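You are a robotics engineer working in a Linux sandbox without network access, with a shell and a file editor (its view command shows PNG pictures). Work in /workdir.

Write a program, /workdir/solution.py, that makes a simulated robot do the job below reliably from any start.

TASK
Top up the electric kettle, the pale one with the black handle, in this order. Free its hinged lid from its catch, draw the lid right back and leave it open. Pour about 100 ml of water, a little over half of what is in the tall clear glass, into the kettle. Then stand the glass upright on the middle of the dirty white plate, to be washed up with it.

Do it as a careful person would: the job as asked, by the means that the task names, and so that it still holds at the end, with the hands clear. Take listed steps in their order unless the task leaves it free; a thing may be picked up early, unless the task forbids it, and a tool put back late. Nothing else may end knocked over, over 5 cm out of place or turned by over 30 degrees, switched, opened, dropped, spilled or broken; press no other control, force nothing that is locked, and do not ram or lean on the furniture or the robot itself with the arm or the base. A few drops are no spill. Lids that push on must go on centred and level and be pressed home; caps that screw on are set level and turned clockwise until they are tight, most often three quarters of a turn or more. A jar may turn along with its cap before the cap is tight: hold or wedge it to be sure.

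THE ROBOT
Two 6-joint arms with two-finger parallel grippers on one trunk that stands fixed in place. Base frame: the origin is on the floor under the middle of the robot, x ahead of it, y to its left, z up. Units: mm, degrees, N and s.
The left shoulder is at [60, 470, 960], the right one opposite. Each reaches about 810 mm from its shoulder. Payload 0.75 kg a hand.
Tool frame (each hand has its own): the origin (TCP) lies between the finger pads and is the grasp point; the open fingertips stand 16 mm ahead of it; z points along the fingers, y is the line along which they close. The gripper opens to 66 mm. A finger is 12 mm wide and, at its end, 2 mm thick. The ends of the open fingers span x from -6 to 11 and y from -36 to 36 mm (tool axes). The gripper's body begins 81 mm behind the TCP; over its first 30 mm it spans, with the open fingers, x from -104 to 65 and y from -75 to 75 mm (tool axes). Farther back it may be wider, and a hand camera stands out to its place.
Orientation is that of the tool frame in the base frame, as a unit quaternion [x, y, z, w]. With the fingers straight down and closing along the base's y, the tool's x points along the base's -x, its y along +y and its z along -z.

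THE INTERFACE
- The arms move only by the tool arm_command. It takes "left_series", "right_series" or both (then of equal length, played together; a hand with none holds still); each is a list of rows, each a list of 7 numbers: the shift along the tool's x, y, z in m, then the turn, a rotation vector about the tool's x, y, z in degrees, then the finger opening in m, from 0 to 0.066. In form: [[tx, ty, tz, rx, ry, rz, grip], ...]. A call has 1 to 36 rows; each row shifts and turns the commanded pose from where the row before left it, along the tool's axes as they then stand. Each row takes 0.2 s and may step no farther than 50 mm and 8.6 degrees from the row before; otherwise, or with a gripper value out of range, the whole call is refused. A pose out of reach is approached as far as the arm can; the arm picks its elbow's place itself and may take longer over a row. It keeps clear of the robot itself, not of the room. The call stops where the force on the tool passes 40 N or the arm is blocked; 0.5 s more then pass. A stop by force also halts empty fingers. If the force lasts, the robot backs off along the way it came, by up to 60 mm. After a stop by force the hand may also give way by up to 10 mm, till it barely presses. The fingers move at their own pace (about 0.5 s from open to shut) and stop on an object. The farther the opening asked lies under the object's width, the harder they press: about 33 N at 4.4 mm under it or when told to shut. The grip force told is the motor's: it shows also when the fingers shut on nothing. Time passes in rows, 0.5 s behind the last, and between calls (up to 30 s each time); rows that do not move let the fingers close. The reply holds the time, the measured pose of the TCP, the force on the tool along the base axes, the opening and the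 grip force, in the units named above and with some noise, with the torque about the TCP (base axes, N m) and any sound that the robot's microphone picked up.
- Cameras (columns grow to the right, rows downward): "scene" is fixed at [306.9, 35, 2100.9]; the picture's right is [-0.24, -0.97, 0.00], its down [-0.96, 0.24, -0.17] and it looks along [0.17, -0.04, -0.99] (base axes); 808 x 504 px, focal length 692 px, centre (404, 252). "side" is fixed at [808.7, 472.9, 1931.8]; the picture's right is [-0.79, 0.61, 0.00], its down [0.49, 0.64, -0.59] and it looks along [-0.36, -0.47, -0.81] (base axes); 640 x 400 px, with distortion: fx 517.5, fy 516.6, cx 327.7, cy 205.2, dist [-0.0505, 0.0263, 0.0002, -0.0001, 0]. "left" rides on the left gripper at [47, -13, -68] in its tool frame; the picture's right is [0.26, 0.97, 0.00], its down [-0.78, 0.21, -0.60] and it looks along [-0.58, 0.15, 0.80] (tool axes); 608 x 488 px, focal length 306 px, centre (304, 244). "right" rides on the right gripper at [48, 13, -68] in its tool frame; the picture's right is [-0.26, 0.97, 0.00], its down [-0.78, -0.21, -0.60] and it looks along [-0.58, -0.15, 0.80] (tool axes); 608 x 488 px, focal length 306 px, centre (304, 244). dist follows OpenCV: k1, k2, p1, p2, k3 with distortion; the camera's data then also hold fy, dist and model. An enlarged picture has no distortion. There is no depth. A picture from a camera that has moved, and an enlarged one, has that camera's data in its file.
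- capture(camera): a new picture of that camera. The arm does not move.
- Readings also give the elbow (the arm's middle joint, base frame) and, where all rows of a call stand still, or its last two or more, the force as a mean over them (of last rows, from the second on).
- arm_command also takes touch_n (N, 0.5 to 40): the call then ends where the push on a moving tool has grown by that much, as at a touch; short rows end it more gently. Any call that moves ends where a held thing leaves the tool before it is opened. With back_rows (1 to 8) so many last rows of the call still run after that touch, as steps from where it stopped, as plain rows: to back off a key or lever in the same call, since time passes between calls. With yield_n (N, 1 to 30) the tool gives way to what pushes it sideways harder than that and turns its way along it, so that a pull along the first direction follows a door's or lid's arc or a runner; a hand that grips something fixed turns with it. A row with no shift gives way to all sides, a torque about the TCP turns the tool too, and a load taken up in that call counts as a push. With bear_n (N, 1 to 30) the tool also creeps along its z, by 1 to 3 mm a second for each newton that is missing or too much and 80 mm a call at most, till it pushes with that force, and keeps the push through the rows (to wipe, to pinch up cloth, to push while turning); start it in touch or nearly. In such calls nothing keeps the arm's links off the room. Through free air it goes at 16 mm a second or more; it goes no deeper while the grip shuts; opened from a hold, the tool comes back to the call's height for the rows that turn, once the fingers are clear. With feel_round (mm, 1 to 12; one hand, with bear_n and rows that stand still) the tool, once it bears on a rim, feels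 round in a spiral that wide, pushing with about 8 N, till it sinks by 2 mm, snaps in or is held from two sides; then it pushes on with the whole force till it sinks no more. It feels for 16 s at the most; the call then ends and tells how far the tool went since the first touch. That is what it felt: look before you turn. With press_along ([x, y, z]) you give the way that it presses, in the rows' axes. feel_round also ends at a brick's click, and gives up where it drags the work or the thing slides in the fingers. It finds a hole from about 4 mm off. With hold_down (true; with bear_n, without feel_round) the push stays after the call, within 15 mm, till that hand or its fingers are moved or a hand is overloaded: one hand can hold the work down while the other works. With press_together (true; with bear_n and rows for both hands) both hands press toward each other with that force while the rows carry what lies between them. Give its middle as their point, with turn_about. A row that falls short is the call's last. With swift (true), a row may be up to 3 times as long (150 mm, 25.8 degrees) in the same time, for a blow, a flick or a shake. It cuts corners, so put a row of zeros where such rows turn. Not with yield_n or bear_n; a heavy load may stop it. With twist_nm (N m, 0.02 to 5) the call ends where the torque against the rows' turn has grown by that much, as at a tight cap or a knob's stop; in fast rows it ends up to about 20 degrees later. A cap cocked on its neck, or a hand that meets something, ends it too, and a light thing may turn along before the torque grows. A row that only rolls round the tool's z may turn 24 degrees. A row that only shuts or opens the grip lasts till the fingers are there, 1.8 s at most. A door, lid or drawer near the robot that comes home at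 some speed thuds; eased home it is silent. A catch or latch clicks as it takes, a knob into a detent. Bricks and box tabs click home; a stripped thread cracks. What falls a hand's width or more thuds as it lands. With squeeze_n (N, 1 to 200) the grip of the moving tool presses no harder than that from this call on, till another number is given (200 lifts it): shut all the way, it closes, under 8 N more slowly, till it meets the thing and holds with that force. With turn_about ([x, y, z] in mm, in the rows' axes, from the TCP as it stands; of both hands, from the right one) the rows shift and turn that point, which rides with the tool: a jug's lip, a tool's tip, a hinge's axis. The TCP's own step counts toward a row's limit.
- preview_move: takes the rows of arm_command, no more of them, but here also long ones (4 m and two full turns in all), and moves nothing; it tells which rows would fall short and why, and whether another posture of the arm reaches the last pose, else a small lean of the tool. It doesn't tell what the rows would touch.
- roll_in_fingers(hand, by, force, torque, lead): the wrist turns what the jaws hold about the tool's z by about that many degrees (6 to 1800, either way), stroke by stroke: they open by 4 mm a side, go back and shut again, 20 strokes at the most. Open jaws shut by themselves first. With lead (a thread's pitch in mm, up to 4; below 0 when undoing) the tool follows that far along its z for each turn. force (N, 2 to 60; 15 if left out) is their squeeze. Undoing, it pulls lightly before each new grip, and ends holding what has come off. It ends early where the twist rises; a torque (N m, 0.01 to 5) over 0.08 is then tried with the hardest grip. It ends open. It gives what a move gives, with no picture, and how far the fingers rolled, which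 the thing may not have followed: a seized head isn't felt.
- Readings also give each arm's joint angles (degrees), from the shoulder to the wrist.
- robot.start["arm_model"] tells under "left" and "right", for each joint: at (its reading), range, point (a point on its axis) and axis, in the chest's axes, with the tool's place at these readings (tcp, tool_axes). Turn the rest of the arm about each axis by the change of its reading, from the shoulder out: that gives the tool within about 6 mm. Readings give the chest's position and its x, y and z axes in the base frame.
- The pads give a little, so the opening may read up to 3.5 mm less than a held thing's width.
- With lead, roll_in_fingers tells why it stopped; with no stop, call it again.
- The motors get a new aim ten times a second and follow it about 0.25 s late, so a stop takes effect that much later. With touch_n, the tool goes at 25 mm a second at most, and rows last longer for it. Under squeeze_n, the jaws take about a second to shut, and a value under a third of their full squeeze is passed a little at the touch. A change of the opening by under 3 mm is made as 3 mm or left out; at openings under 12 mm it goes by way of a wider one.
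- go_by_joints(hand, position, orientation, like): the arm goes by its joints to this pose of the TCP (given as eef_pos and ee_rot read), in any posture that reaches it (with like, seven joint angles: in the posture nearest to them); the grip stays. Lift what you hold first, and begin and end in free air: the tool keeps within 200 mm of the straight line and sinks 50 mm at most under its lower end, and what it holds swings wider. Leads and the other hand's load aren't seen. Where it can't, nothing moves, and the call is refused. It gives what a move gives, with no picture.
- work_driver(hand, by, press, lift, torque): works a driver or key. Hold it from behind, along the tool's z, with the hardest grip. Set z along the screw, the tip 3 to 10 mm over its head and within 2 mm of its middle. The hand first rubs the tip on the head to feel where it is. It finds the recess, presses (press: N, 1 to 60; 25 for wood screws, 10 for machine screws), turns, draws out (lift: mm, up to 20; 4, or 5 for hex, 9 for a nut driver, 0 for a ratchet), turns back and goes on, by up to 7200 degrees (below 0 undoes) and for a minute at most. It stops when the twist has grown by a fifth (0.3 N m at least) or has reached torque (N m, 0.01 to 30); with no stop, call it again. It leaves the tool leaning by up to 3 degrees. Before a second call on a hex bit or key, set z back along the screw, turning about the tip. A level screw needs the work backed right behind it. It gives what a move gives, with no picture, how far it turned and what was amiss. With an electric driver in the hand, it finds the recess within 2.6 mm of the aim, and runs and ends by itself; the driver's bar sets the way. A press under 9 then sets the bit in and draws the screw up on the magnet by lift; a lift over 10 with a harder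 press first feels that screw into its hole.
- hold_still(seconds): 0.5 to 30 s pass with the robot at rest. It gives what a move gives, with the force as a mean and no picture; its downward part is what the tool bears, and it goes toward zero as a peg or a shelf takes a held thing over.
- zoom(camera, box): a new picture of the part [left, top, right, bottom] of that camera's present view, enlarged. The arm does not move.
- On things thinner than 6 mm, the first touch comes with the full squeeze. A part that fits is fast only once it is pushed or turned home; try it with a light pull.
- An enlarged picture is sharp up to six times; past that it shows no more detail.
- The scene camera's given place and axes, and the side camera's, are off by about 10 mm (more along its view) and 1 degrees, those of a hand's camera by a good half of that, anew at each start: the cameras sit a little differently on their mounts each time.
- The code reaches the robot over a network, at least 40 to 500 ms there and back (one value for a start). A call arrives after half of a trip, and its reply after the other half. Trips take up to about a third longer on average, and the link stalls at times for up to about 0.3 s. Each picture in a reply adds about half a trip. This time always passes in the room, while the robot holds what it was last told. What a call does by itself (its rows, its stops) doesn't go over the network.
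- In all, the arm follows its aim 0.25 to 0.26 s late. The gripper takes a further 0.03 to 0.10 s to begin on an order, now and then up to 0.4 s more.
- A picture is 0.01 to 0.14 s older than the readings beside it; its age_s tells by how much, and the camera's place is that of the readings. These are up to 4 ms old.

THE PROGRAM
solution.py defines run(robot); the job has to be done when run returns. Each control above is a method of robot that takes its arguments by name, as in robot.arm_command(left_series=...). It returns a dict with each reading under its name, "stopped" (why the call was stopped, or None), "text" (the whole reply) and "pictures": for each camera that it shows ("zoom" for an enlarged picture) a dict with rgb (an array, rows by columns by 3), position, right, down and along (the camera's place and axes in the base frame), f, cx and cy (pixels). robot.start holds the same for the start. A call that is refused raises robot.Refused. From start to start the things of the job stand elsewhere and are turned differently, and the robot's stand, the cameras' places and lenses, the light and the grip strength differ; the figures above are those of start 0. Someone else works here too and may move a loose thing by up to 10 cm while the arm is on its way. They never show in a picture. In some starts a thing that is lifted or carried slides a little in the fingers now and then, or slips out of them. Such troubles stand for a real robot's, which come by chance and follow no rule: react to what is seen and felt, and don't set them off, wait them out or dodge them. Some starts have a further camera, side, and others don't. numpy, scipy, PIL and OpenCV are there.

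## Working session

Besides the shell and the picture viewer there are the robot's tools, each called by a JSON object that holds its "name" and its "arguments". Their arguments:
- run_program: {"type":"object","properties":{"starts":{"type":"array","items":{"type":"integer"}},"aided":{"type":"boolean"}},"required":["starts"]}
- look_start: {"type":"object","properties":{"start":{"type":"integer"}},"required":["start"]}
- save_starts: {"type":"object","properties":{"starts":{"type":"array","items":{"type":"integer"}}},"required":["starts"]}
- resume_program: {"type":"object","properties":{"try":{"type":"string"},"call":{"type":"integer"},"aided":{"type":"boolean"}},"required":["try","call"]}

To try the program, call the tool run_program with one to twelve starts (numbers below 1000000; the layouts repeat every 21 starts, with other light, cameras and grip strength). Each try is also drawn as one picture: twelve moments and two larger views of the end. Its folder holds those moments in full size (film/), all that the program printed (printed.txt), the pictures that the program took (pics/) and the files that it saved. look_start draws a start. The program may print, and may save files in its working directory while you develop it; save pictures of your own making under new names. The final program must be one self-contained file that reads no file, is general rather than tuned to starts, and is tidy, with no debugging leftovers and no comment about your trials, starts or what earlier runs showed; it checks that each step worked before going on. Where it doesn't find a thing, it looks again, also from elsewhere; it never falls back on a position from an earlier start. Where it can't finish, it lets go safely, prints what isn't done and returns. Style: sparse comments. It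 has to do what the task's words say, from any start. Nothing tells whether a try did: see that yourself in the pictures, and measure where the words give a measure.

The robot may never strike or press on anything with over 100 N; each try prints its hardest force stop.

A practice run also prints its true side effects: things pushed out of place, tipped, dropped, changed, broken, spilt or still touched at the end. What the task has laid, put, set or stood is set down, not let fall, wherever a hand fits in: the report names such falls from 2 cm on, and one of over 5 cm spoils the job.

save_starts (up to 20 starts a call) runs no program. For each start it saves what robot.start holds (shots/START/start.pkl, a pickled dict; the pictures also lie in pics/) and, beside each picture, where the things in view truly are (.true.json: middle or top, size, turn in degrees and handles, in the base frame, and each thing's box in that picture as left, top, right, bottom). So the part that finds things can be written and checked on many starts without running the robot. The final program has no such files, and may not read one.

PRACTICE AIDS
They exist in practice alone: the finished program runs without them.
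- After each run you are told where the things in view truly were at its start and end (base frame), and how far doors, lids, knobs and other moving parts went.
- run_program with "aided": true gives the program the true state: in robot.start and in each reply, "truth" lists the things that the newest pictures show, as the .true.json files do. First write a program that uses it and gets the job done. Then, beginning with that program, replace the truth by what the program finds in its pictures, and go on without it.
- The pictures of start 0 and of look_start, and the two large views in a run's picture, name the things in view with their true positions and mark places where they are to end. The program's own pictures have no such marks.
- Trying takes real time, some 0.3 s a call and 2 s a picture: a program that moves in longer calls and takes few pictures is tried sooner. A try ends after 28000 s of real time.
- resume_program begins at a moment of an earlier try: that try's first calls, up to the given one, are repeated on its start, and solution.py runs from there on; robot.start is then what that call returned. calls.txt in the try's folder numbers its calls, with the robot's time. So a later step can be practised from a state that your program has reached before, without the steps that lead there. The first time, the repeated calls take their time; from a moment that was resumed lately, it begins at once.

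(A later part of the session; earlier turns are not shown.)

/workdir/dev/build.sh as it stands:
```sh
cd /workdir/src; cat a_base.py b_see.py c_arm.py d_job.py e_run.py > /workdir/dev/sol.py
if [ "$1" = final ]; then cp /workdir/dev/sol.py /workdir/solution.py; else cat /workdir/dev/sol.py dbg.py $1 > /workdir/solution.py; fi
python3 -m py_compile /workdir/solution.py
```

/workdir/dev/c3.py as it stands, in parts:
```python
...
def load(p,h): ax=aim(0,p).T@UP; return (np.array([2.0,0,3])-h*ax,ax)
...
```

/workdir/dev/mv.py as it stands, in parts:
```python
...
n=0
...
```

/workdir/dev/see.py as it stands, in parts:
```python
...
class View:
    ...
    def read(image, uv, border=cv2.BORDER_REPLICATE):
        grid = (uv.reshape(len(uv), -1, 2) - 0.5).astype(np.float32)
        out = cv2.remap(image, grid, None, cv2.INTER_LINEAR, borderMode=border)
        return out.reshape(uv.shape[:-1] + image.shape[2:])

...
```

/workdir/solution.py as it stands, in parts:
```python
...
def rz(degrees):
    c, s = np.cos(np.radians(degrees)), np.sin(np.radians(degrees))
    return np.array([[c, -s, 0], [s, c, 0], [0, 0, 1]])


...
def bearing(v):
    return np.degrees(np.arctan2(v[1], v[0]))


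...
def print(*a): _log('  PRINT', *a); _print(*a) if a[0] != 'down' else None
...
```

```bash
cd /workdir; cp -r src src_v31; cat dev/mv.py; python3 - <<'E'
import glob,re,numpy as np
for d in sorted(glob.glob('/workdir/runs/0[23][0-9]_*')):
    try: log=open(d+'/log.txt').read()
    except: continue
    def g(name): return [np.array(m.split(),float) for m in re.findall(name+r' \[([^\]]*)\]',log)]
    G=g('glass_outline'); P=g('plate_from_above')
    if len(G)>4 and len(P)>1:
        a=max(np.hypot(*(x-G[0])[:2]) for x in G[1:5]); b=np.hypot(*(P[-1]-P[1])[:2])
        if a>18 or b>8: print(d[-14:],round(a),round(b))
E
sh dev/build.sh final; python3 - <<'E'
import ast,re
s=open('/workdir/solution.py').read(); t=ast.parse(s)
names=[n.name for n in ast.walk(t) if isinstance(n,(ast.FunctionDef,ast.ClassDef))]+[x.id for n in t.body if isinstance(n,ast.Assign) for tt in n.targets for x in ast.walk(tt) if isinstance(x,ast.Name)]
print([n for n in names if len(re.findall(r'\b'+n+r'\b',s))<2], len(s.splitlines()), max(map(len,s.splitlines())))
attrs=set(re.findall(r'self\.(\w+)',s)); print([a for a in attrs if len(re.findall(r'\.'+a+r'\b',s))<2])
print([ (i+1,len(l)) for i,l in enumerate(s.splitlines()) if len(l)>125])
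E
```

```text
import sys,glob,pickle,numpy as np
n=0
for d in sorted(glob.glob('/workdir/runs/0*_start*')):
    try: R=pickle.load(open(d+'/rec.pkl','rb'))
    except Exception: continue
    n+=1; last={}; held=False
    for i,r in enumerate(R):
        held=held or r['load'] is not None
        for k,t in r['T'].items():
            c=np.array(t.get('centre',[0,0,0]),float)
            if k in last and k!='kettle lid' and not(k=='tall glass' and held) and np.linalg.norm(c-last[k])>14: print(d[-12:],i,k,last[k],c)
            last[k]=c
print(n)
[] 1672 135
['pourer', 'open_lid', 'see_plate', 'swing_lid', 'stand_glass', 'survey', 'find_mount', 'top_up', 'find_offsets', 'grasp', 'tip', 'rows_to']
[(864, 135), (1076, 129), (1111, 130)]
```

```bash
cd /workdir; cat > dev/x_moved.py <<'E'

_done = set()
def _once(name, before=None, after=None):
    f = getattr(Job, name)
    def g(self, *a, **k):
        first = name not in _done; _done.add(name)
        if first and before: a = before(self, a) or a
        r = f(self, *a, **k)
        if first and after: after(self)
        return r
    setattr(Job, name, g)
def _a(s):
    s.room.glass[:2] += [55, -70]; s.room.plate[:2] += [-40, -80]
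def _b(s, a):
    d = 60 * rz(bearing(s.room.glass[:3] - a[0].shoulder) + 90 * -a[0].side * (-1))[:, 0]
    s.room.glass[:3] += d
    return (a[0], a[1], a[2] + d)
def _c(s, a):
    s.room.kettle[:3] += [-45, 35, 0]
_once('survey', after=_a); _once('grasp', before=_b); _once('swing_lid', before=_c)
E
sh dev/build.sh /workdir/dev/x_moved.py; tail -5 solution.py; cat dev/build.sh
```

```text
    s.room.glass[:3] += d
    return (a[0], a[1], a[2] + d)
def _c(s, a):
    s.room.kettle[:3] += [-45, 35, 0]
_once('survey', after=_a); _once('grasp', before=_b); _once('swing_lid', before=_c)
cd /workdir/src; cat a_base.py b_see.py c_arm.py d_job.py e_run.py > /workdir/dev/sol.py
if [ "$1" = final ]; then cp /workdir/dev/sol.py /workdir/solution.py; else cat /workdir/dev/sol.py dbg.py $1 > /workdir/solution.py; fi
python3 -m py_compile /workdir/solution.py
```

{"name": "run_program", "arguments": {"starts": [63,70,72], "aided": true}}

```text
start 63: the program ran to its end; ended at 523 s after 269 calls; force stops 0; side effects: none; picture: runs/032_start63/film.png
truly, at the start (base frame, mm): kettle lid middle [582.0, 210.0, 1109.0], turned to -0.0 degrees (shut 0.0, open 82.0); tall glass middle [626.0, -21.0, 985.0], turned -46.0 degrees; electric kettle middle [588.0, 182.0, 1008.0], turned -76.0 degrees; plate top [558.0, -247.0, 916.0], turned -84.0 degrees; dinner plate middle [558.0, -247.0, 922.0], turned -84.0 degrees
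truly, at the end (base frame, mm): kettle lid middle [596.0, 159.0, 1166.0], turned to 81.9 degrees (shut 0.0, open 82.0); tall glass middle [553.0, -251.0, 991.0], turned -67.0 degrees; electric kettle middle [590.0, 180.0, 1008.0], turned -73.0 degrees; plate top [558.0, -247.0, 916.0], turned -84.0 degrees; dinner plate middle [558.0, -247.0, 922.0], turned -84.0 degrees
truly, parts that move: kettle lid turns from 0 (shut) to 82 (open) degrees: -0 at the start, -0 to 82 on the way, 81.9 at the end; kettle switch turns from 0 (shut) to 14 (open) degrees: -0 at the start, -0 to -0 on the way, 0 at the end; cutlery drawer slides from 0 (shut) to 420 (open) mm: 0 at the start, 0 to 0 on the way, 0 at the end; dial turns from 0 (shut) to 355 (open) degrees: 0 at the start, 0 to 0 on the way, 0 at the end
EXC TypeError("'NoneType' object is not subscriptable") EXC TypeError("'NoneType' object is not subscriptable") swing_lid:l grasp:r! grasp:r set_down:r grasp:l 175ml tip:l 63ml(t78.2 m69) set_down:l grasp:r! grasp:r set_down:r

start 70: the program ran to its end; ended at 389 s after 183 calls; force stops 0; side effects: none; picture: runs/032_start70/film.png
truly, at the start (base frame, mm): kettle lid middle [367.0, 38.0, 1109.0], turned to -0.0 degrees (shut 0.0, open 82.0); tall glass middle [519.0, -167.0, 985.0], turned 144.0 degrees; electric kettle middle [390.0, 54.0, 1008.0], turned 37.0 degrees; plate top [430.0, -370.0, 916.0], turned -90.0 degrees; dinner plate middle [430.0, -370.0, 922.0], turned -90.0 degrees; dial middle [570.0, 570.0, 958.0], turned to 0.0 degrees (shut 0.0, open 355.0); dish brush middle [560.0, -555.0, 930.0], turned -82.0 degrees; kitchen timer middle [570.0, 570.0, 927.0], turned -65.0 degrees; fork middle [625.0, -555.0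, 921.0], turned -87.0 degrees; cutlery drawer middle [489.0, -468.0, 774.0], slid to 0.0 (shut 0.0, open 420.0)
truly, at the end (base frame, mm): kettle lid middle [403.0, 68.0, 1166.0], turned to 81.9 degrees (shut 0.0, open 82.0); tall glass middle [408.0, -367.0, 991.0], turned 104.0 degrees; electric kettle middle [386.0, 54.0, 1008.0], turned 37.0 degrees; plate top [405.0, -365.0, 916.0], turned -87.0 degrees; dinner plate middle [405.0, -365.0, 922.0], turned -87.0 degrees; dial middle [570.0, 570.0, 958.0], turned to 0.0 degrees (shut 0.0, open 355.0); dish brush middle [560.0, -555.0, 930.0], turned -82.0 degrees; kitchen timer middle [570.0, 570.0, 927.0], turned -65.0 degrees; fork middle [625.0, -555.0, 921.0], turned -87.0 degrees
truly, parts that move: kettle lid turns from 0 (shut) to 82 (open) degrees: -0 at the start, -0 to 82 on the way, 81.9 at the end; dial turns from 0 (shut) to 355 (open) degrees: 0 at the start, 0 to 0 on the way, 0 at the end; cutlery drawer slides from 0 (shut) to 420 (open) mm: 0 at the start, 0 to 0 on the way, 0 at the end; kettle switch turns from 0 (shut) to 14 (open) degrees: -0 at the start, -0 to -0 on the way, 0 at the end; spray bottle trigger turns from 0 (shut) to 20 (open) degrees: -0 at the start, -0 to -0 on the way, -0 at the end
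swing_lid:l! swing_lid:l grasp:r! grasp:r 178ml tip:r 68ml(t78.1 m71) set_down:r

start 72: the program ran to its end; ended at 409 s after 209 calls; force stops 0; side effects: none; picture: runs/032_start72/film.png
truly, at the start (base frame, mm): kettle lid middle [604.0, 325.0, 1109.0], turned to -0.0 degrees (shut 0.0, open 82.0); tall glass middle [536.0, 29.0, 985.0], turned 172.0 degrees; electric kettle middle [606.0, 353.0, 1008.0], turned 86.0 degrees; plate top [480.0, -220.0, 916.0], turned -90.0 degrees; dinner plate middle [480.0, -220.0, 922.0], turned -90.0 degrees; dish brush middle [610.0, -405.0, 930.0], turned -82.0 degrees; fork middle [675.0, -405.0, 921.0], turned -87.0 degrees
truly, at the end (base frame, mm): kettle lid middle [602.0, 374.0, 1166.0], turned to 82.0 degrees (shut 0.0, open 82.0); tall glass middle [477.0, -219.0, 991.0], turned 160.0 degrees; electric kettle middle [601.0, 353.0, 1008.0], turned 86.0 degrees; plate top [480.0, -220.0, 916.0], turned -90.0 degrees; dish brush middle [610.0, -405.0, 930.0], turned -82.0 degrees; dinner plate middle [480.0, -220.0, 922.0], turned -90.0 degrees
truly, parts that move: kettle lid turns from 0 (shut) to 82 (open) degrees: -0 at the start, -0 to 82 on the way, 82 at the end; kettle switch turns from 0 (shut) to 14 (open) degrees: -0 at the start, -0 to -0 on the way, 0 at the end; dial turns from 0 (shut) to 355 (open) degrees: 0 at the start, 0 to 0 on the way, 0 at the end
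swing_lid:l! swing_lid:l grasp:l! grasp:l 176ml tip:l 68ml(t78.4 m67) set_down:l grasp:r set_down:r
```

```bash
cd /workdir; grep -A14 -m1 Traceback runs/032_start63/log.txt | cut -c1-200; grep -B12 -m1 Traceback runs/032_start63/log.txt | cut -c1-200; python3 - <<'E'
import pickle,numpy as np
np.set_printoptions(suppress=True,precision=1,linewidth=200)
R=pickle.load(open('/workdir/runs/032_start70/rec.pkl','rb'))
last=None
for i,r in enumerate(R):
    c=r['T'].get('dinner plate',{}).get('centre')
    if c!=last: print(i,c,[ (x['arm'],x['p'],x['n']) for x in R[max(0,i-3):i+1]])
    last=c
E
```

```text
Traceback (most recent call last):
  File "solution.py", line 1710, in g
    try: r = f(self, *a, **k)
             ~^^^^^^^^^^^^^^^
  File "solution.py", line 1354, in swing_lid
    arm.travel(arm.trace(placed(room.kettle, way_in + arc))[0])
               ~~~~~~~~~~~~~~~~~~~~~~~~~~~~~~~~~~~~~~~~~~~~^^^
TypeError: 'NoneType' object is not subscriptable

Traceback (most recent call last):
  File "solution.py", line 1710, in g
    try: r = f(self, *a, **k)
             ~^^^^^^^^^^^^^^^
  File "solution.py", line 1343, in open_lid
    swung = self.swing_lid(arm, pinch, *parts, strict=0.85 ** attempt)
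see_kettle left True
  -> travel ('left', ([  0. , -43.8, 111.7,   0.1,  45.8,  -0.1]), ([-0.6, -0. , -1.8]))
  -> travel ('right', ([  0.4, -44.2, 112.2,  -0.6,  45.2,   0.4]), ([-1.9,  0.6, -1.2]))
  find_body [576.3 216.6 910.3   0.    0.    0.    0. ] 0.95
  -> kettle_from_above [580.8 210.1 914.1   0.    0.  282.7   0. ]
  -> travel ('left', ([-25.8, -11.5,  88.2,  -0. ,  61.1,   0.2]), ([-1.2,  2.3,  0.2]))
  #20 look left q [-25.8 -11.5  88.2  -0.   61.1   0.2]
  find_body [580.8 214.7 919.8   0.    0.    0.    0. ] 0.80
  #21 kettle_outline [575.1 217.8 914.5   0.    0.  285.1   0. ] sharp 0.29 err [-6.   8.1  4.5] dyaw 1.1 lid -0.0
  -> travel ('right', ([  0.4, -44.2, 112.2,  -0.6,  45.2,   0.4]), ([-1.9,  0.6, -1.2]))
swing_lid left False
Traceback (most recent call last):
0 [430.0, -370.0, 922.0] [('left', array([ 356.4,  469.6, 1249.6]), 18)]
114 [405.0, -365.0, 922.0] [('right', array([ 425.4, -371. ,  993.8]), 7), ('right', array([ 428.8, -370.1,  985.7]), 9), ('right', array([ 428. , -370.7,  978. ]), 3), ('right', array([ 382.5, -363.6,  983.1]), 8)]
```

```bash
cd /workdir; python3 - <<'E'
import pickle,glob,numpy as np
np.set_printoptions(suppress=True,precision=1,linewidth=200)
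for d in sorted(glob.glob('/workdir/runs/03[012]_*')):
    R=pickle.load(open(d+'/rec.pkl','rb'))
    i=max(i for i,r in enumerate(R) if r['load'] is not None)
    f,a=R[i]['load']; pitch=-np.degrees(np.arcsin(R[i+1]['R'][2,2]))
    print(d[-9:],f'grip {-f@a:.1f} pitch {pitch:.1f}',np.array([r['p'][2] for r in R[i-1:i+4]]),'Fz',[r['force'][2] for r in R[i:i+3]])
E
```

```text
start1012 grip 71.3 pitch 15.0 [ 988.6  988.2  981.6  987.3 1008.8] Fz [9.1, 5.9, -3.4]
start1013 grip 71.0 pitch 14.5 [ 990.7  990.3  981.8  990.6 1009.4] Fz [7.9, 7.4, -3.9]
start1014 grip 70.2 pitch 14.8 [ 989.6  989.1  982.6  988.8 1010.4] Fz [7.7, 5.0, -4.1]
start1015 grip 58.8 pitch 10.5 [ 995.9  986.5  977.5  985.  1005.8] Fz [13.1, 9.5, -6.0]
start1016 grip 74.9 pitch 16.2 [ 994.9  995.1  985.3  995.3 1015.4] Fz [9.1, 6.8, -4.0]
start1017 grip 70.5 pitch 13.5 [ 990.1  989.8  981.5  988.9 1008.8] Fz [8.6, 5.8, -5.5]
start1018 grip 66.8 pitch 12.9 [ 987.7  986.9  977.3  985.5 1004.7] Fz [11.7, 6.9, -7.1]
start1019 grip 71.3 pitch 14.9 [ 990.3  990.5  980.9  988.3 1008.5] Fz [6.7, 6.2, -4.5]
start1020 grip 73.0 pitch 14.5 [ 991.6  991.3  984.   990.4 1012.8] Fz [7.6, 6.9, -3.9]
start1021 grip 74.8 pitch 15.7 [ 995.1  992.7  987.8  990.6 1011.6] Fz [6.7, 8.5, -7.3]
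start1022 grip 71.9 pitch 14.9 [ 990.9  990.8  982.1  989.5 1011.4] Fz [8.0, 6.2, -5.5]
start1023 grip 72.0 pitch 16.3 [ 988.7  988.5  982.   986.1 1006.6] Fz [8.5, 4.5, -5.5]
start1024 grip 68.4 pitch 13.5 [1005.   991.   983.4  989.2 1009.6] Fz [10.1, 5.9, -5.5]
start1025 grip 69.9 pitch 14.5 [ 989.8  989.7  979.3  985.7 1007.7] Fz [8.8, 7.4, -4.9]
start1026 grip 69.5 pitch 14.1 [ 988.8  987.2  982.6  986.2 1006.8] Fz [9.0, 5.2, -5.5]
start1027 grip 68.0 pitch 12.9 [ 987.5  987.3  981.   986.5 1006.1] Fz [9.3, 5.7, -7.3]
start1028 grip 59.7 pitch 9.6 [ 995.2  987.4  978.2  985.9 1006. ] Fz [15.6, 7.0, -6.7]
start1029 grip 70.3 pitch 14.9 [ 986.3  985.8  977.   983.5 1005.6] Fz [7.8, 7.2, -4.3]
start1030 grip 71.8 pitch 15.5 [ 991.4  991.2  979.7  986.6 1009.1] Fz [11.7, 7.5, -3.8]
start1031 grip 69.6 pitch 14.2 [ 989.1  988.9  980.7  986.6 1006.1] Fz [8.9, 5.9, -4.9]
start1032 grip 73.9 pitch 15.5 [ 993.6  992.   986.6  989.6 1010.6] Fz [6.3, 5.7, -4.8]
start1033 grip 68.0 pitch 14.1 [1007.  1002.9  986.8 1002.8 1021.7] Fz [18.3, 5.5, -3.5]
start1034 grip 71.9 pitch 15.7 [ 989.8  989.6  983.   987.6 1008.7] Fz [7.8, 6.5, -4.0]
start1035 grip 69.5 pitch 14.2 [ 990.   989.9  982.   989.9 1010. ] Fz [7.5, 6.8, -5.8]
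2_start63 grip 71.6 pitch 15.7 [1008.   993.4  986.4  992.6 1013. ] Fz [7.7, 5.0, -3.4]
2_start70 grip 59.5 pitch 8.9 [ 993.8  985.7  978.   983.1 1002.7] Fz [14.3, 12.0, -5.9]
2_start72 grip 75.2 pitch 15.9 [1012.3  998.4  991.4  997.3 1018.2] Fz [7.5, 5.2, -3.1]
```

```bash
cd /workdir; ls; wc -l src/*.py; cat dev/build.sh
```

```text
__pycache__
dev
pics
runs
shots
solution.py
src
src_v18
src_v21
src_v28
src_v30
src_v31
start0
tab.py
  116 src/a_base.py
  442 src/b_see.py
  440 src/c_arm.py
  193 src/d_job.py
  112 src/dbg.py
  481 src/e_run.py
 1784 total
cd /workdir/src; cat a_base.py b_see.py c_arm.py d_job.py e_run.py > /workdir/dev/sol.py
if [ "$1" = final ]; then cp /workdir/dev/sol.py /workdir/solution.py; else cat /workdir/dev/sol.py dbg.py $1 > /workdir/solution.py; fi
python3 -m py_compile /workdir/solution.py
```

```bash
cd /workdir; cat src/e_run.py
```

```text
# ---------------------------------------------------------------- the job

class Job:
    def __init__(self, robot):
        self.robot, self.room = robot, Room()
        self.left, self.right = self.arms = [Arm(robot, name, self.room) for name in ('left', 'right')]
        self.shifts = {}            # by thing: where a hand sees it, less where the scene camera does
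        self.kettle_picture = None  # from above, when a hand last saw the kettle
        self.levels = []            # scores for the water's level, from each look since the glass was last tipped
        self.full_ml = None
        self.tipped = 0.0           # the farthest tilt so far
        self.todo = ['opening the lid', 'pouring the water', 'standing the glass on the plate']

    def other(self, arm):
        return self.right if arm is self.left else self.left

    def holder(self):
        return next((arm for arm in self.arms if arm.load is not None), None)

    def park(self, *arms):
        for arm in arms:
            arm.travel(PARKED)

    # ---- looking

    def overhead(self, point=None, half=None):
        """The scene camera's picture, or an enlarged part of it round a point."""
        whole = View(self.robot.capture(camera='scene')['pictures']['scene'])
        if point is None:
            return whole
        size = np.array(whole.rgb.shape[1::-1])
        span = np.minimum(size / size[1] * half * whole.f / np.linalg.norm(point - whole.eye), size / 2)
        middle = whole.project(point).clip(span, size - span)
        box = [int(v) for v in (*(middle - span), *(middle + span))]
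        return View(self.robot.zoom(camera='scene', box=box)['pictures']['zoom'])

    def shift(self, name, size):
        return np.pad(self.shifts.get(name, next(iter(self.shifts.values()), np.zeros(3))), (0, size - 3))

    def kettle_from_above(self):
        """The kettle's pose by the scene camera, or None."""
        near, value = find_body(self.overhead(), np.array([500, 0, COUNTER, 0, 0, 0, 0]), 520)
        if value < 0.68:
            return None
        view = self.overhead(near[:3] + 130 * UP, 170)
        return view.on_counter(find_kettle(view, near, 6), 170) + self.shift('kettle', 7)

    def plate_from_above(self):
        view = self.overhead()
        pose, value = find_plate(view, np.array([500, 0, COUNTER, 0, 0, 0]), 560, 18)
        return view.on_counter(pose, 24) + self.shift('plate', 6) if value > 0.8 else None

    def views_round(self, arm, foot, height, distance, dip):
        """Pictures of a place from a few viewpoints, and then of the places round it; each with its place."""
        if foot is None:
            foot = np.array([500, 150 * arm.side, COUNTER])
        for dx, dy in ((0, 0), (110, 0), (-110, 0), (0, -150), (0, 150), (0, -300), (0, 300)):
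            place = foot[:3] + [dx, dy, 0]
            for q in itertools.islice(arm.viewpoints(place + height * UP, distance, dip), 0, 1 if dx or dy else 9, 4):
                try:
                    way = arm.route(q)
                except Trouble:
                    continue
                arm.travel(q, way)
                yield arm.look(), place

    def learn_shift(self, name, above, pose):
        if above is not None and apart(above, pose) < (30 if self.shifts else 70):
            self.shifts[name] = self.shift(name, 3) + pose[:3] - above[:3]

    def see_kettle(self, arm, anew):
        """Look at the kettle till two looks agree; anew where it may stand elsewhere."""
        room, above = self.room, None
        if anew:
            self.park(*self.arms)
            above = self.kettle_from_above()
            if above is not None and (room.kettle is None or apart(above, room.kettle) > 25):
                room.kettle = above
        for view, place in self.views_round(arm, room.kettle, 150, 270, 32):
            bodies = [find_body(view, np.r_[place, 0, 0, 0, 0], 130)[0]]
            if room.kettle is not None and apart(bodies[0], room.kettle) > 8:
                bodies.append(np.pad(room.kettle[:3], (0, 4)))
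            poses = [find_kettle(view, body, 4) for body in bodies]
            sharp, pose = max(((sharpness(view, kettle_outline, pose), pose) for pose in poses), key=lambda fit: fit[0])
            if sharp > 0.19:
                before, room.kettle = room.kettle, pose
                if before is not None and alike(before, pose):
                    self.kettle_picture = self.overhead()
                    return self.learn_shift('kettle', above, pose)
        raise Trouble('the kettle is not found')

    def kettle_stays(self):
        """Whether the kettle and its lid look from above as they did when a hand last saw them."""
        kettle = self.room.kettle - self.shift('kettle', 7)
        top = np.concatenate([ring(62, RIM, 3), swing(ring(50, 200, 3)[None], kettle[6:])[0]]).reshape(-1, 3)
        return likeness(self.kettle_picture, self.overhead(), kettle[:3] + top @ rz(kettle[5]).T) > 0.55

    def see_plate(self):
        above = self.plate_from_above()
        if above is not None:
            self.room.plate = above
        for view, place in self.views_round(self.right, self.room.plate, 0, 380, 50):
            pose, _ = find_plate(view, np.r_[place, 0, 0, 0], 130, 4)
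            if sharpness(view, plate_outline, pose) > 0.25:
                self.room.plate = pose
                return self.learn_shift('plate', above, pose)
        raise Trouble('the plate is not found')

    def could_stand(self, feet):
        return self.room.kettle_gap((feet + 20 * UP)[None])[0] > 12

    def see_glass(self, arm):
        room = self.room
        last = room.glass
        if last is None:
            last = (room.plate[:3] + room.kettle[:3]) / 2 + 28 * unit(room.kettle[:3] - room.plate[:3])
        for view, place in self.views_round(arm, last, 70, 280, 33):
            pose = find_glass(view, np.r_[place, 0, 0, 0], 150, self.could_stand)
            room.glass = pose if sharpness(view, glass_outline, pose) > 0.17 else None
            if room.glass is not None:
                return self.levels.append(level_scores(view, pose))
        raise Trouble('the glass is not found')

    def survey(self):
        for arm in self.arms:
            arm.calibrate()
            self.park(arm)
        self.room.kettle = self.kettle_from_above()
        if self.room.kettle is None:
            self.see_kettle(self.left, False)
            self.park(self.left)
        self.see_plate()
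        self.see_glass(self.right)

    # ---- the lid

    def open_lid(self):
        if self.room.glass is None or self.room.plate is None:
            self.survey()
        arm = self.left
        self.see_kettle(arm, True)
        for attempt in range(5):
            if self.room.kettle[6] > LID_OPEN - 8:
                return
            plans = lid_plans(self.arms, self.room.kettle)
            if not plans or attempt == 4:
                break
            _, arm, pinch, parts = plans[attempt % len(plans)]
            self.park(self.other(arm))
            swung = self.swing_lid(arm, pinch, *parts, strict=0.85 ** attempt)
            self.see_kettle(arm, not swung)
        raise Trouble('the lid could not be opened')

    def swing_lid(self, arm, pinch, way_in, arc, way_out, strict):
        """Gives False where the kettle or its knob is not where it was seen."""
        room = self.room

        def follow(path, *pace):
            arm.follow(placed(room.kettle, path), *pace)

        arm.travel(arm.trace(placed(room.kettle, way_in + arc))[0])
        for station in way_in[:2]:
            follow([station])
            view = arm.look()
            pose = fit_kettle(view, room.kettle, 3)
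            if sharpness(view, kettle_outline, pose) < 0.11 * strict or apart(pose, room.kettle) > 20:
                follow(way_in[:1])
                return False
            room.kettle = pose
        follow(way_in[1:2])
        arm.settle()
        follow(way_in[2:] + arc[:1], 8)
        if pinch:
            arm.settle()
            arm.set_grip(0, squeeze_n=18)
            arm.wait(0.8)
            if not 17 < arm.opening < 30:
                arm.set_grip(WIDE, squeeze_n=200)
                follow(way_in[::-1])
                return False
        follow(arc[1:], 5, 3.5)
        room.kettle[6] = LID_OPEN
        if pinch:
            arm.set_grip(50, squeeze_n=200)
        follow(way_out, 12)
        arm.set_grip(WIDE)
        return True

    # ---- the glass

    def see_load(self, arm, water=False):
        """Look how the glass sits in the fingers, and maybe at the water in it."""
        view = arm.look(at_load=True)
        R = arm.R
        axis = R @ arm.load[1]
        lean = unit(np.cross(UP, axis)) * np.degrees(np.arccos(axis[2].clip(-1, 1)))
        pose = fit_held_glass(view, np.r_[arm.p + R @ arm.load[0], lean], arm.p, R[:, 1])
        if sharpness(view, held_outline, pose) > 0.08:
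            arm.load = R.T @ (pose[:3] - arm.p), R.T @ spin(pose[3:]) @ UP
            if water:
                self.levels.append(level_scores(view, pose))

    def take(self, arm):
        """Get the glass into a hand; where that can't reach it, the other stands it nearer first."""
        other = self.other(arm)
        if arm.load is not None:
            return
        if other.load is None and self.room.glass is not None and grasp_plan(arm, self.room.glass[:3]) and self.pick_up(arm):
            return
        if other.load is not None or self.pick_up(other):
            self.set_down(other, self.free_spot(other, arm))
        if not self.pick_up(arm):
            raise Trouble(f'the {arm.name} hand cannot get at the glass')

    def pick_up(self, arm):
        """Gives False where the glass stands out of this hand's reach."""
        self.park(self.other(arm))
        for attempt in range(4):
            self.see_glass(arm)
            plan = grasp_plan(arm, self.room.glass[:3])
            if plan is None:
                return False
            if self.grasp(arm, *plan[1:], strict=0.85 ** attempt):
                return True
        raise Trouble('the glass could not be taken')

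    def grasp(self, arm, swerve, lifting_place, strict):
        """Close in on the glass, look by look, and lift it; gives False where it is not there or not held well."""
        room = self.room
        slide = lifting_place - room.glass[:3]

        def station(back, up=0):
            return holding(arm, GRIP_LOAD, room.glass[:3] + UP * up, swerve, back)

        arm.travel(arm.usual(*station(115, 20)))
        for back, up, reach, sharp in ((115, 20, 12, 0.155), (66, 4, 6, 0.14), (34, 0, 3, 0.11)):
            arm.follow([station(back, up)])
            view = arm.look()
            pose = find_glass(view, room.glass, reach, self.could_stand)
            if sharpness(view, glass_outline, pose) < sharp * strict:
                arm.follow([station(115, 20)])
                return False
            room.glass = pose
        arm.follow([station(32)])
        arm.settle(2)
        arm.follow([station(0)], 8)
        arm.set_grip(0)
        if arm.opening < 50:
            arm.set_grip(WIDE)
            arm.follow([station(115, 20)], 12)
            return False
        arm.load, room.held = GRIP_LOAD, True
        self.see_load(arm)
        if slide.any():
            room.glass[:3] += slide
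            arm.follow([station(0, 3)], 5)
        arm.follow([station(0, 50)], 10)
        self.see_load(arm)
        stalled = arm.goal[0][2] - arm.p[2] > 22
        if stalled:
            arm.strength *= 0.975
        if stalled or not arm.holds_well():
            self.lower(arm, room.glass[:3], swerve)
        return arm.load is not None

    def carry(self, arm, goal):
        """Take the glass to a tool pose, looking at it on the way; gives False where it has slid and is not there."""
        for attempt in range(4):
            path, foot = carry_path(arm, goal), arm.load[0]
            try:
                for part in np.array_split(np.arange(len(path)), 1 + len(path) // 14):
                    arm.follow([path[i] for i in part], 10 if arm.strain([arm.q])[0] > 0.95 else 22, 4)
                    self.see_load(arm)
                    if np.linalg.norm(arm.load[0] - foot) > 15 and part[-1] < len(path) - 1:
                        return False
            except Short:
                arm.regain()
                continue
            if abs(arm.q[3] - arm.usual(*goal)[3]) < 100:
                return True
        return False

    def free_spot(self, giver, taker=None):
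        """A free place on the counter where one hand can stand the glass and another pick it up."""
        room = self.room
        feet = [xyz(x, y, COUNTER) for x in room.front() + np.arange(5, 250, 20) for y in np.arange(-200, 200, 20)]
        feet = np.array(feet + [xyz(*room.glass[:2], COUNTER)] * bool(room.front() < room.glass[0]))
        least, spot = np.inf, None
        for foot, gap in zip(feet, room.glass_gap(feet)):
            ways = stances(giver, foot) if gap > 20 else []
            if ways:
                cost = ways[0][0] + max(0, 70 - gap) / 15 + apart(foot, room.glass) / 200
                plan = grasp_plan(taker, foot) if taker and cost < least else [0]
                if plan and cost + plan[0] < least:
                    least, spot = cost + plan[0], foot
        if spot is None:
            raise Trouble('there is no free place for the glass')
        return spot

    def set_down(self, arm, foot, again=None):
        """Stand the glass on a foot; again gives that place anew, once the glass is over it."""
        for attempt in range(4):
            ways = stances(arm, foot, arm.load)
            if not ways:
                break
            there = self.carry(arm, holding(arm, arm.load, foot + 50 * UP, ways[0][1]))
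            before, foot = foot, again() if again else foot
            if there and apart(before, foot) < 10:
                arm.follow([holding(arm, arm.load, foot + 16 * UP, ways[0][1])], 10)
                arm.settle()
                return self.lower(arm, foot, ways[0][1])
        raise Trouble(f'the {arm.name} hand cannot stand the glass there')

    def lower(self, arm, foot, swerve):
        """Lower the glass till the hand stays behind its aim, let go and draw back."""
        def station(up, back=0):
            return holding(arm, load, foot + UP * up, swerve, back)

        load = arm.load
        for down in range(4, 35, 5):
            arm.follow([station(-down)], 3)
            short = arm.p[2] - arm.goal[0][2]
            if short > 5:
                break
        arm.load, self.room.held, self.room.glass = None, False, np.r_[foot, 0, 0, 0]
        foot = foot + UP * (short - down)
        arm.set_grip(WIDE)
        arm.follow([station(0, 45)], 8)
        arm.follow([station(20, 115)])

    # ---- pouring

    def pourer(self):
        """The arm that is to pour; the left one has to hand the glass over afterwards."""
        costs = {arm: plans[0][0] for arm in self.arms for plans in [pour_plans(arm, GRIP_LOAD)] if plans}
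        if len(costs) == 2:
            try:
                self.free_spot(self.left, self.right)
                if not grasp_plan(self.left, self.room.glass[:3]):
                    self.free_spot(self.right, self.left)
                costs[self.left] += 3
            except Trouble:
                return self.right
        if not costs:
            raise Trouble('no hand can pour into the kettle')
        return min(costs, key=costs.get)

    def line_up(self, arm, pour=None):
        """Hold the glass upright beside the kettle's mouth, unless a pour has left it there; gives the way to pour."""
        for attempt in range(4):
            load, there = arm.load, True
            if pour is None:
                plans = pour_plans(arm, load)
                if not plans:
                    raise Trouble(f'the {arm.name} hand cannot pour')
                pour = plans[0][1]
                self.check_kettle()
                there = self.carry(arm, pour.pose(load, 0))
            arm.wait(2)
            self.see_load(arm, water=self.tipped > 0)
            if not arm.holds_well():
                break
            if there and np.linalg.norm(arm.load[0] - load[0]) < 9 + 4 * attempt:
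                return pour
            pour = None
        raise Trouble('the glass slides in the fingers')

    def check_kettle(self):
        if not self.kettle_stays():
            raise Trouble('the kettle or its lid has moved')

    def water_seen(self, expected, doubt):
        """The ml in the glass by its level, within some doubt of what is expected."""
        ml = np.array([water_ml(level) for level in LEVELS])
        score = sum(self.levels) / max(len(self.levels), 1)
        return ml[np.argmax(score - 0.1 * ((ml - expected) / doubt) ** 4)]

    def tip(self, arm, pour, target):
        """Tip the glass to a tilt, let the water run, and turn it upright again."""
        brim = min(max(tilt_keeping(self.full_ml), self.tipped), target) - 7
        self.check_kettle()
        try:
            arm.follow(pour.path(arm.load, 0, brim), 15, 4)
            self.see_load(arm)
            arm.follow([pour.pose(arm.load, brim)], 10)
            arm.settle()
            tilt = target - 1.5 + np.clip(brim - arm.tilt(), -3, 3)
            arm.follow(pour.path(arm.load, brim, tilt), 5, 0.7)
            for _ in range(3):
                more = min(target - arm.tilt(), 3)
                if more < 0.3:
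                    break
                arm.follow(pour.path(arm.load, tilt, tilt + more), 5, 0.5)
                tilt += more
            arm.wait(4)
        finally:
            if arm.load is not None:
                self.tipped, self.levels = max(self.tipped, arm.tilt()), []
                if arm.tilt() > brim:
                    arm.follow(pour.path(arm.load, arm.tilt(), brim)[1:], 10, 2.5)
                    arm.wait(1)
                arm.follow(pour.path(arm.load, min(arm.tilt(), brim), 0), 15, 4)

    def top_up(self):
        """Tip the glass as far as its shape says; then make up what its level shows missing."""
        arm = self.holder() or self.pourer()
        self.take(arm)
        self.full_ml = self.full_ml or self.water_seen(POUR_ML / 0.55, 40)
        pour, wanted = self.line_up(arm), self.full_ml - POUR_ML
        for attempt in range(4):
            by_tilt = min(self.full_ml, kept_at(self.tipped))
            missing = self.water_seen(by_tilt, 16) - wanted if self.tipped else POUR_ML
            keep = max(by_tilt - missing, wanted - 12)
            if missing < 10 or keep > by_tilt - 3 or attempt == 3:
                break
            self.tip(arm, pour, tilt_keeping(keep))
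            pour = self.line_up(arm, pour)
        if abs(missing) > 20:
            print(f'Not done: the right amount of water ({POUR_ML - missing:.0f} ml were poured).')

    # ---- the plate

    def plate_middle(self):
        above = self.plate_from_above()
        if above is not None and apart(above, self.room.plate) > 8:
            self.room.plate = above
        return self.room.plate[:3] + PLATE_FLOOR * UP

    def stand_glass(self):
        self.take(self.right)
        self.set_down(self.right, self.plate_middle(), self.plate_middle)
        self.see_glass(self.right)
        self.park(*self.arms)
        if apart(self.room.glass, self.plate_middle()) > 18:
            raise Trouble('the glass does not stand on the middle of the plate')

    # ---- all steps

    def let_go(self):
        """Stand the glass somewhere free, and take both hands away."""
        for arm in self.arms:
            if arm.lost:
                arm.regain()
        if self.holder():
            self.set_down(self.holder(), self.free_spot(self.holder()))
        for arm in self.arms:
            arm.back_off()
        self.park(*self.arms)

    def lid_stays_open(self):
        return self.kettle_picture is not None and self.room.kettle[6] > LID_OPEN - 8 and self.kettle_stays()

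    def work(self):
        steps = dict(zip(self.todo, (self.open_lid, self.top_up, self.stand_glass)))
        lid, trouble = self.todo[0], None
        for attempt in range(8):
            try:
                if trouble:
                    self.let_go()
                if lid not in self.todo and not self.lid_stays_open():
                    self.todo.insert(0, lid)
                while self.todo:
                    steps[self.todo[0]]()
                    del self.todo[0]
                if self.lid_stays_open():
                    return None
                trouble = 'the kettle or its lid has moved'
            except Exception as caught:
                trouble = str(caught) or type(caught).__name__
            self.let_go()
        return trouble


def run(robot):
    job = Job(robot)
    trouble = job.work()
    if trouble:
        print(f"Not done: {', '.join(job.todo) or 'the last check'} ({trouble}).")
```

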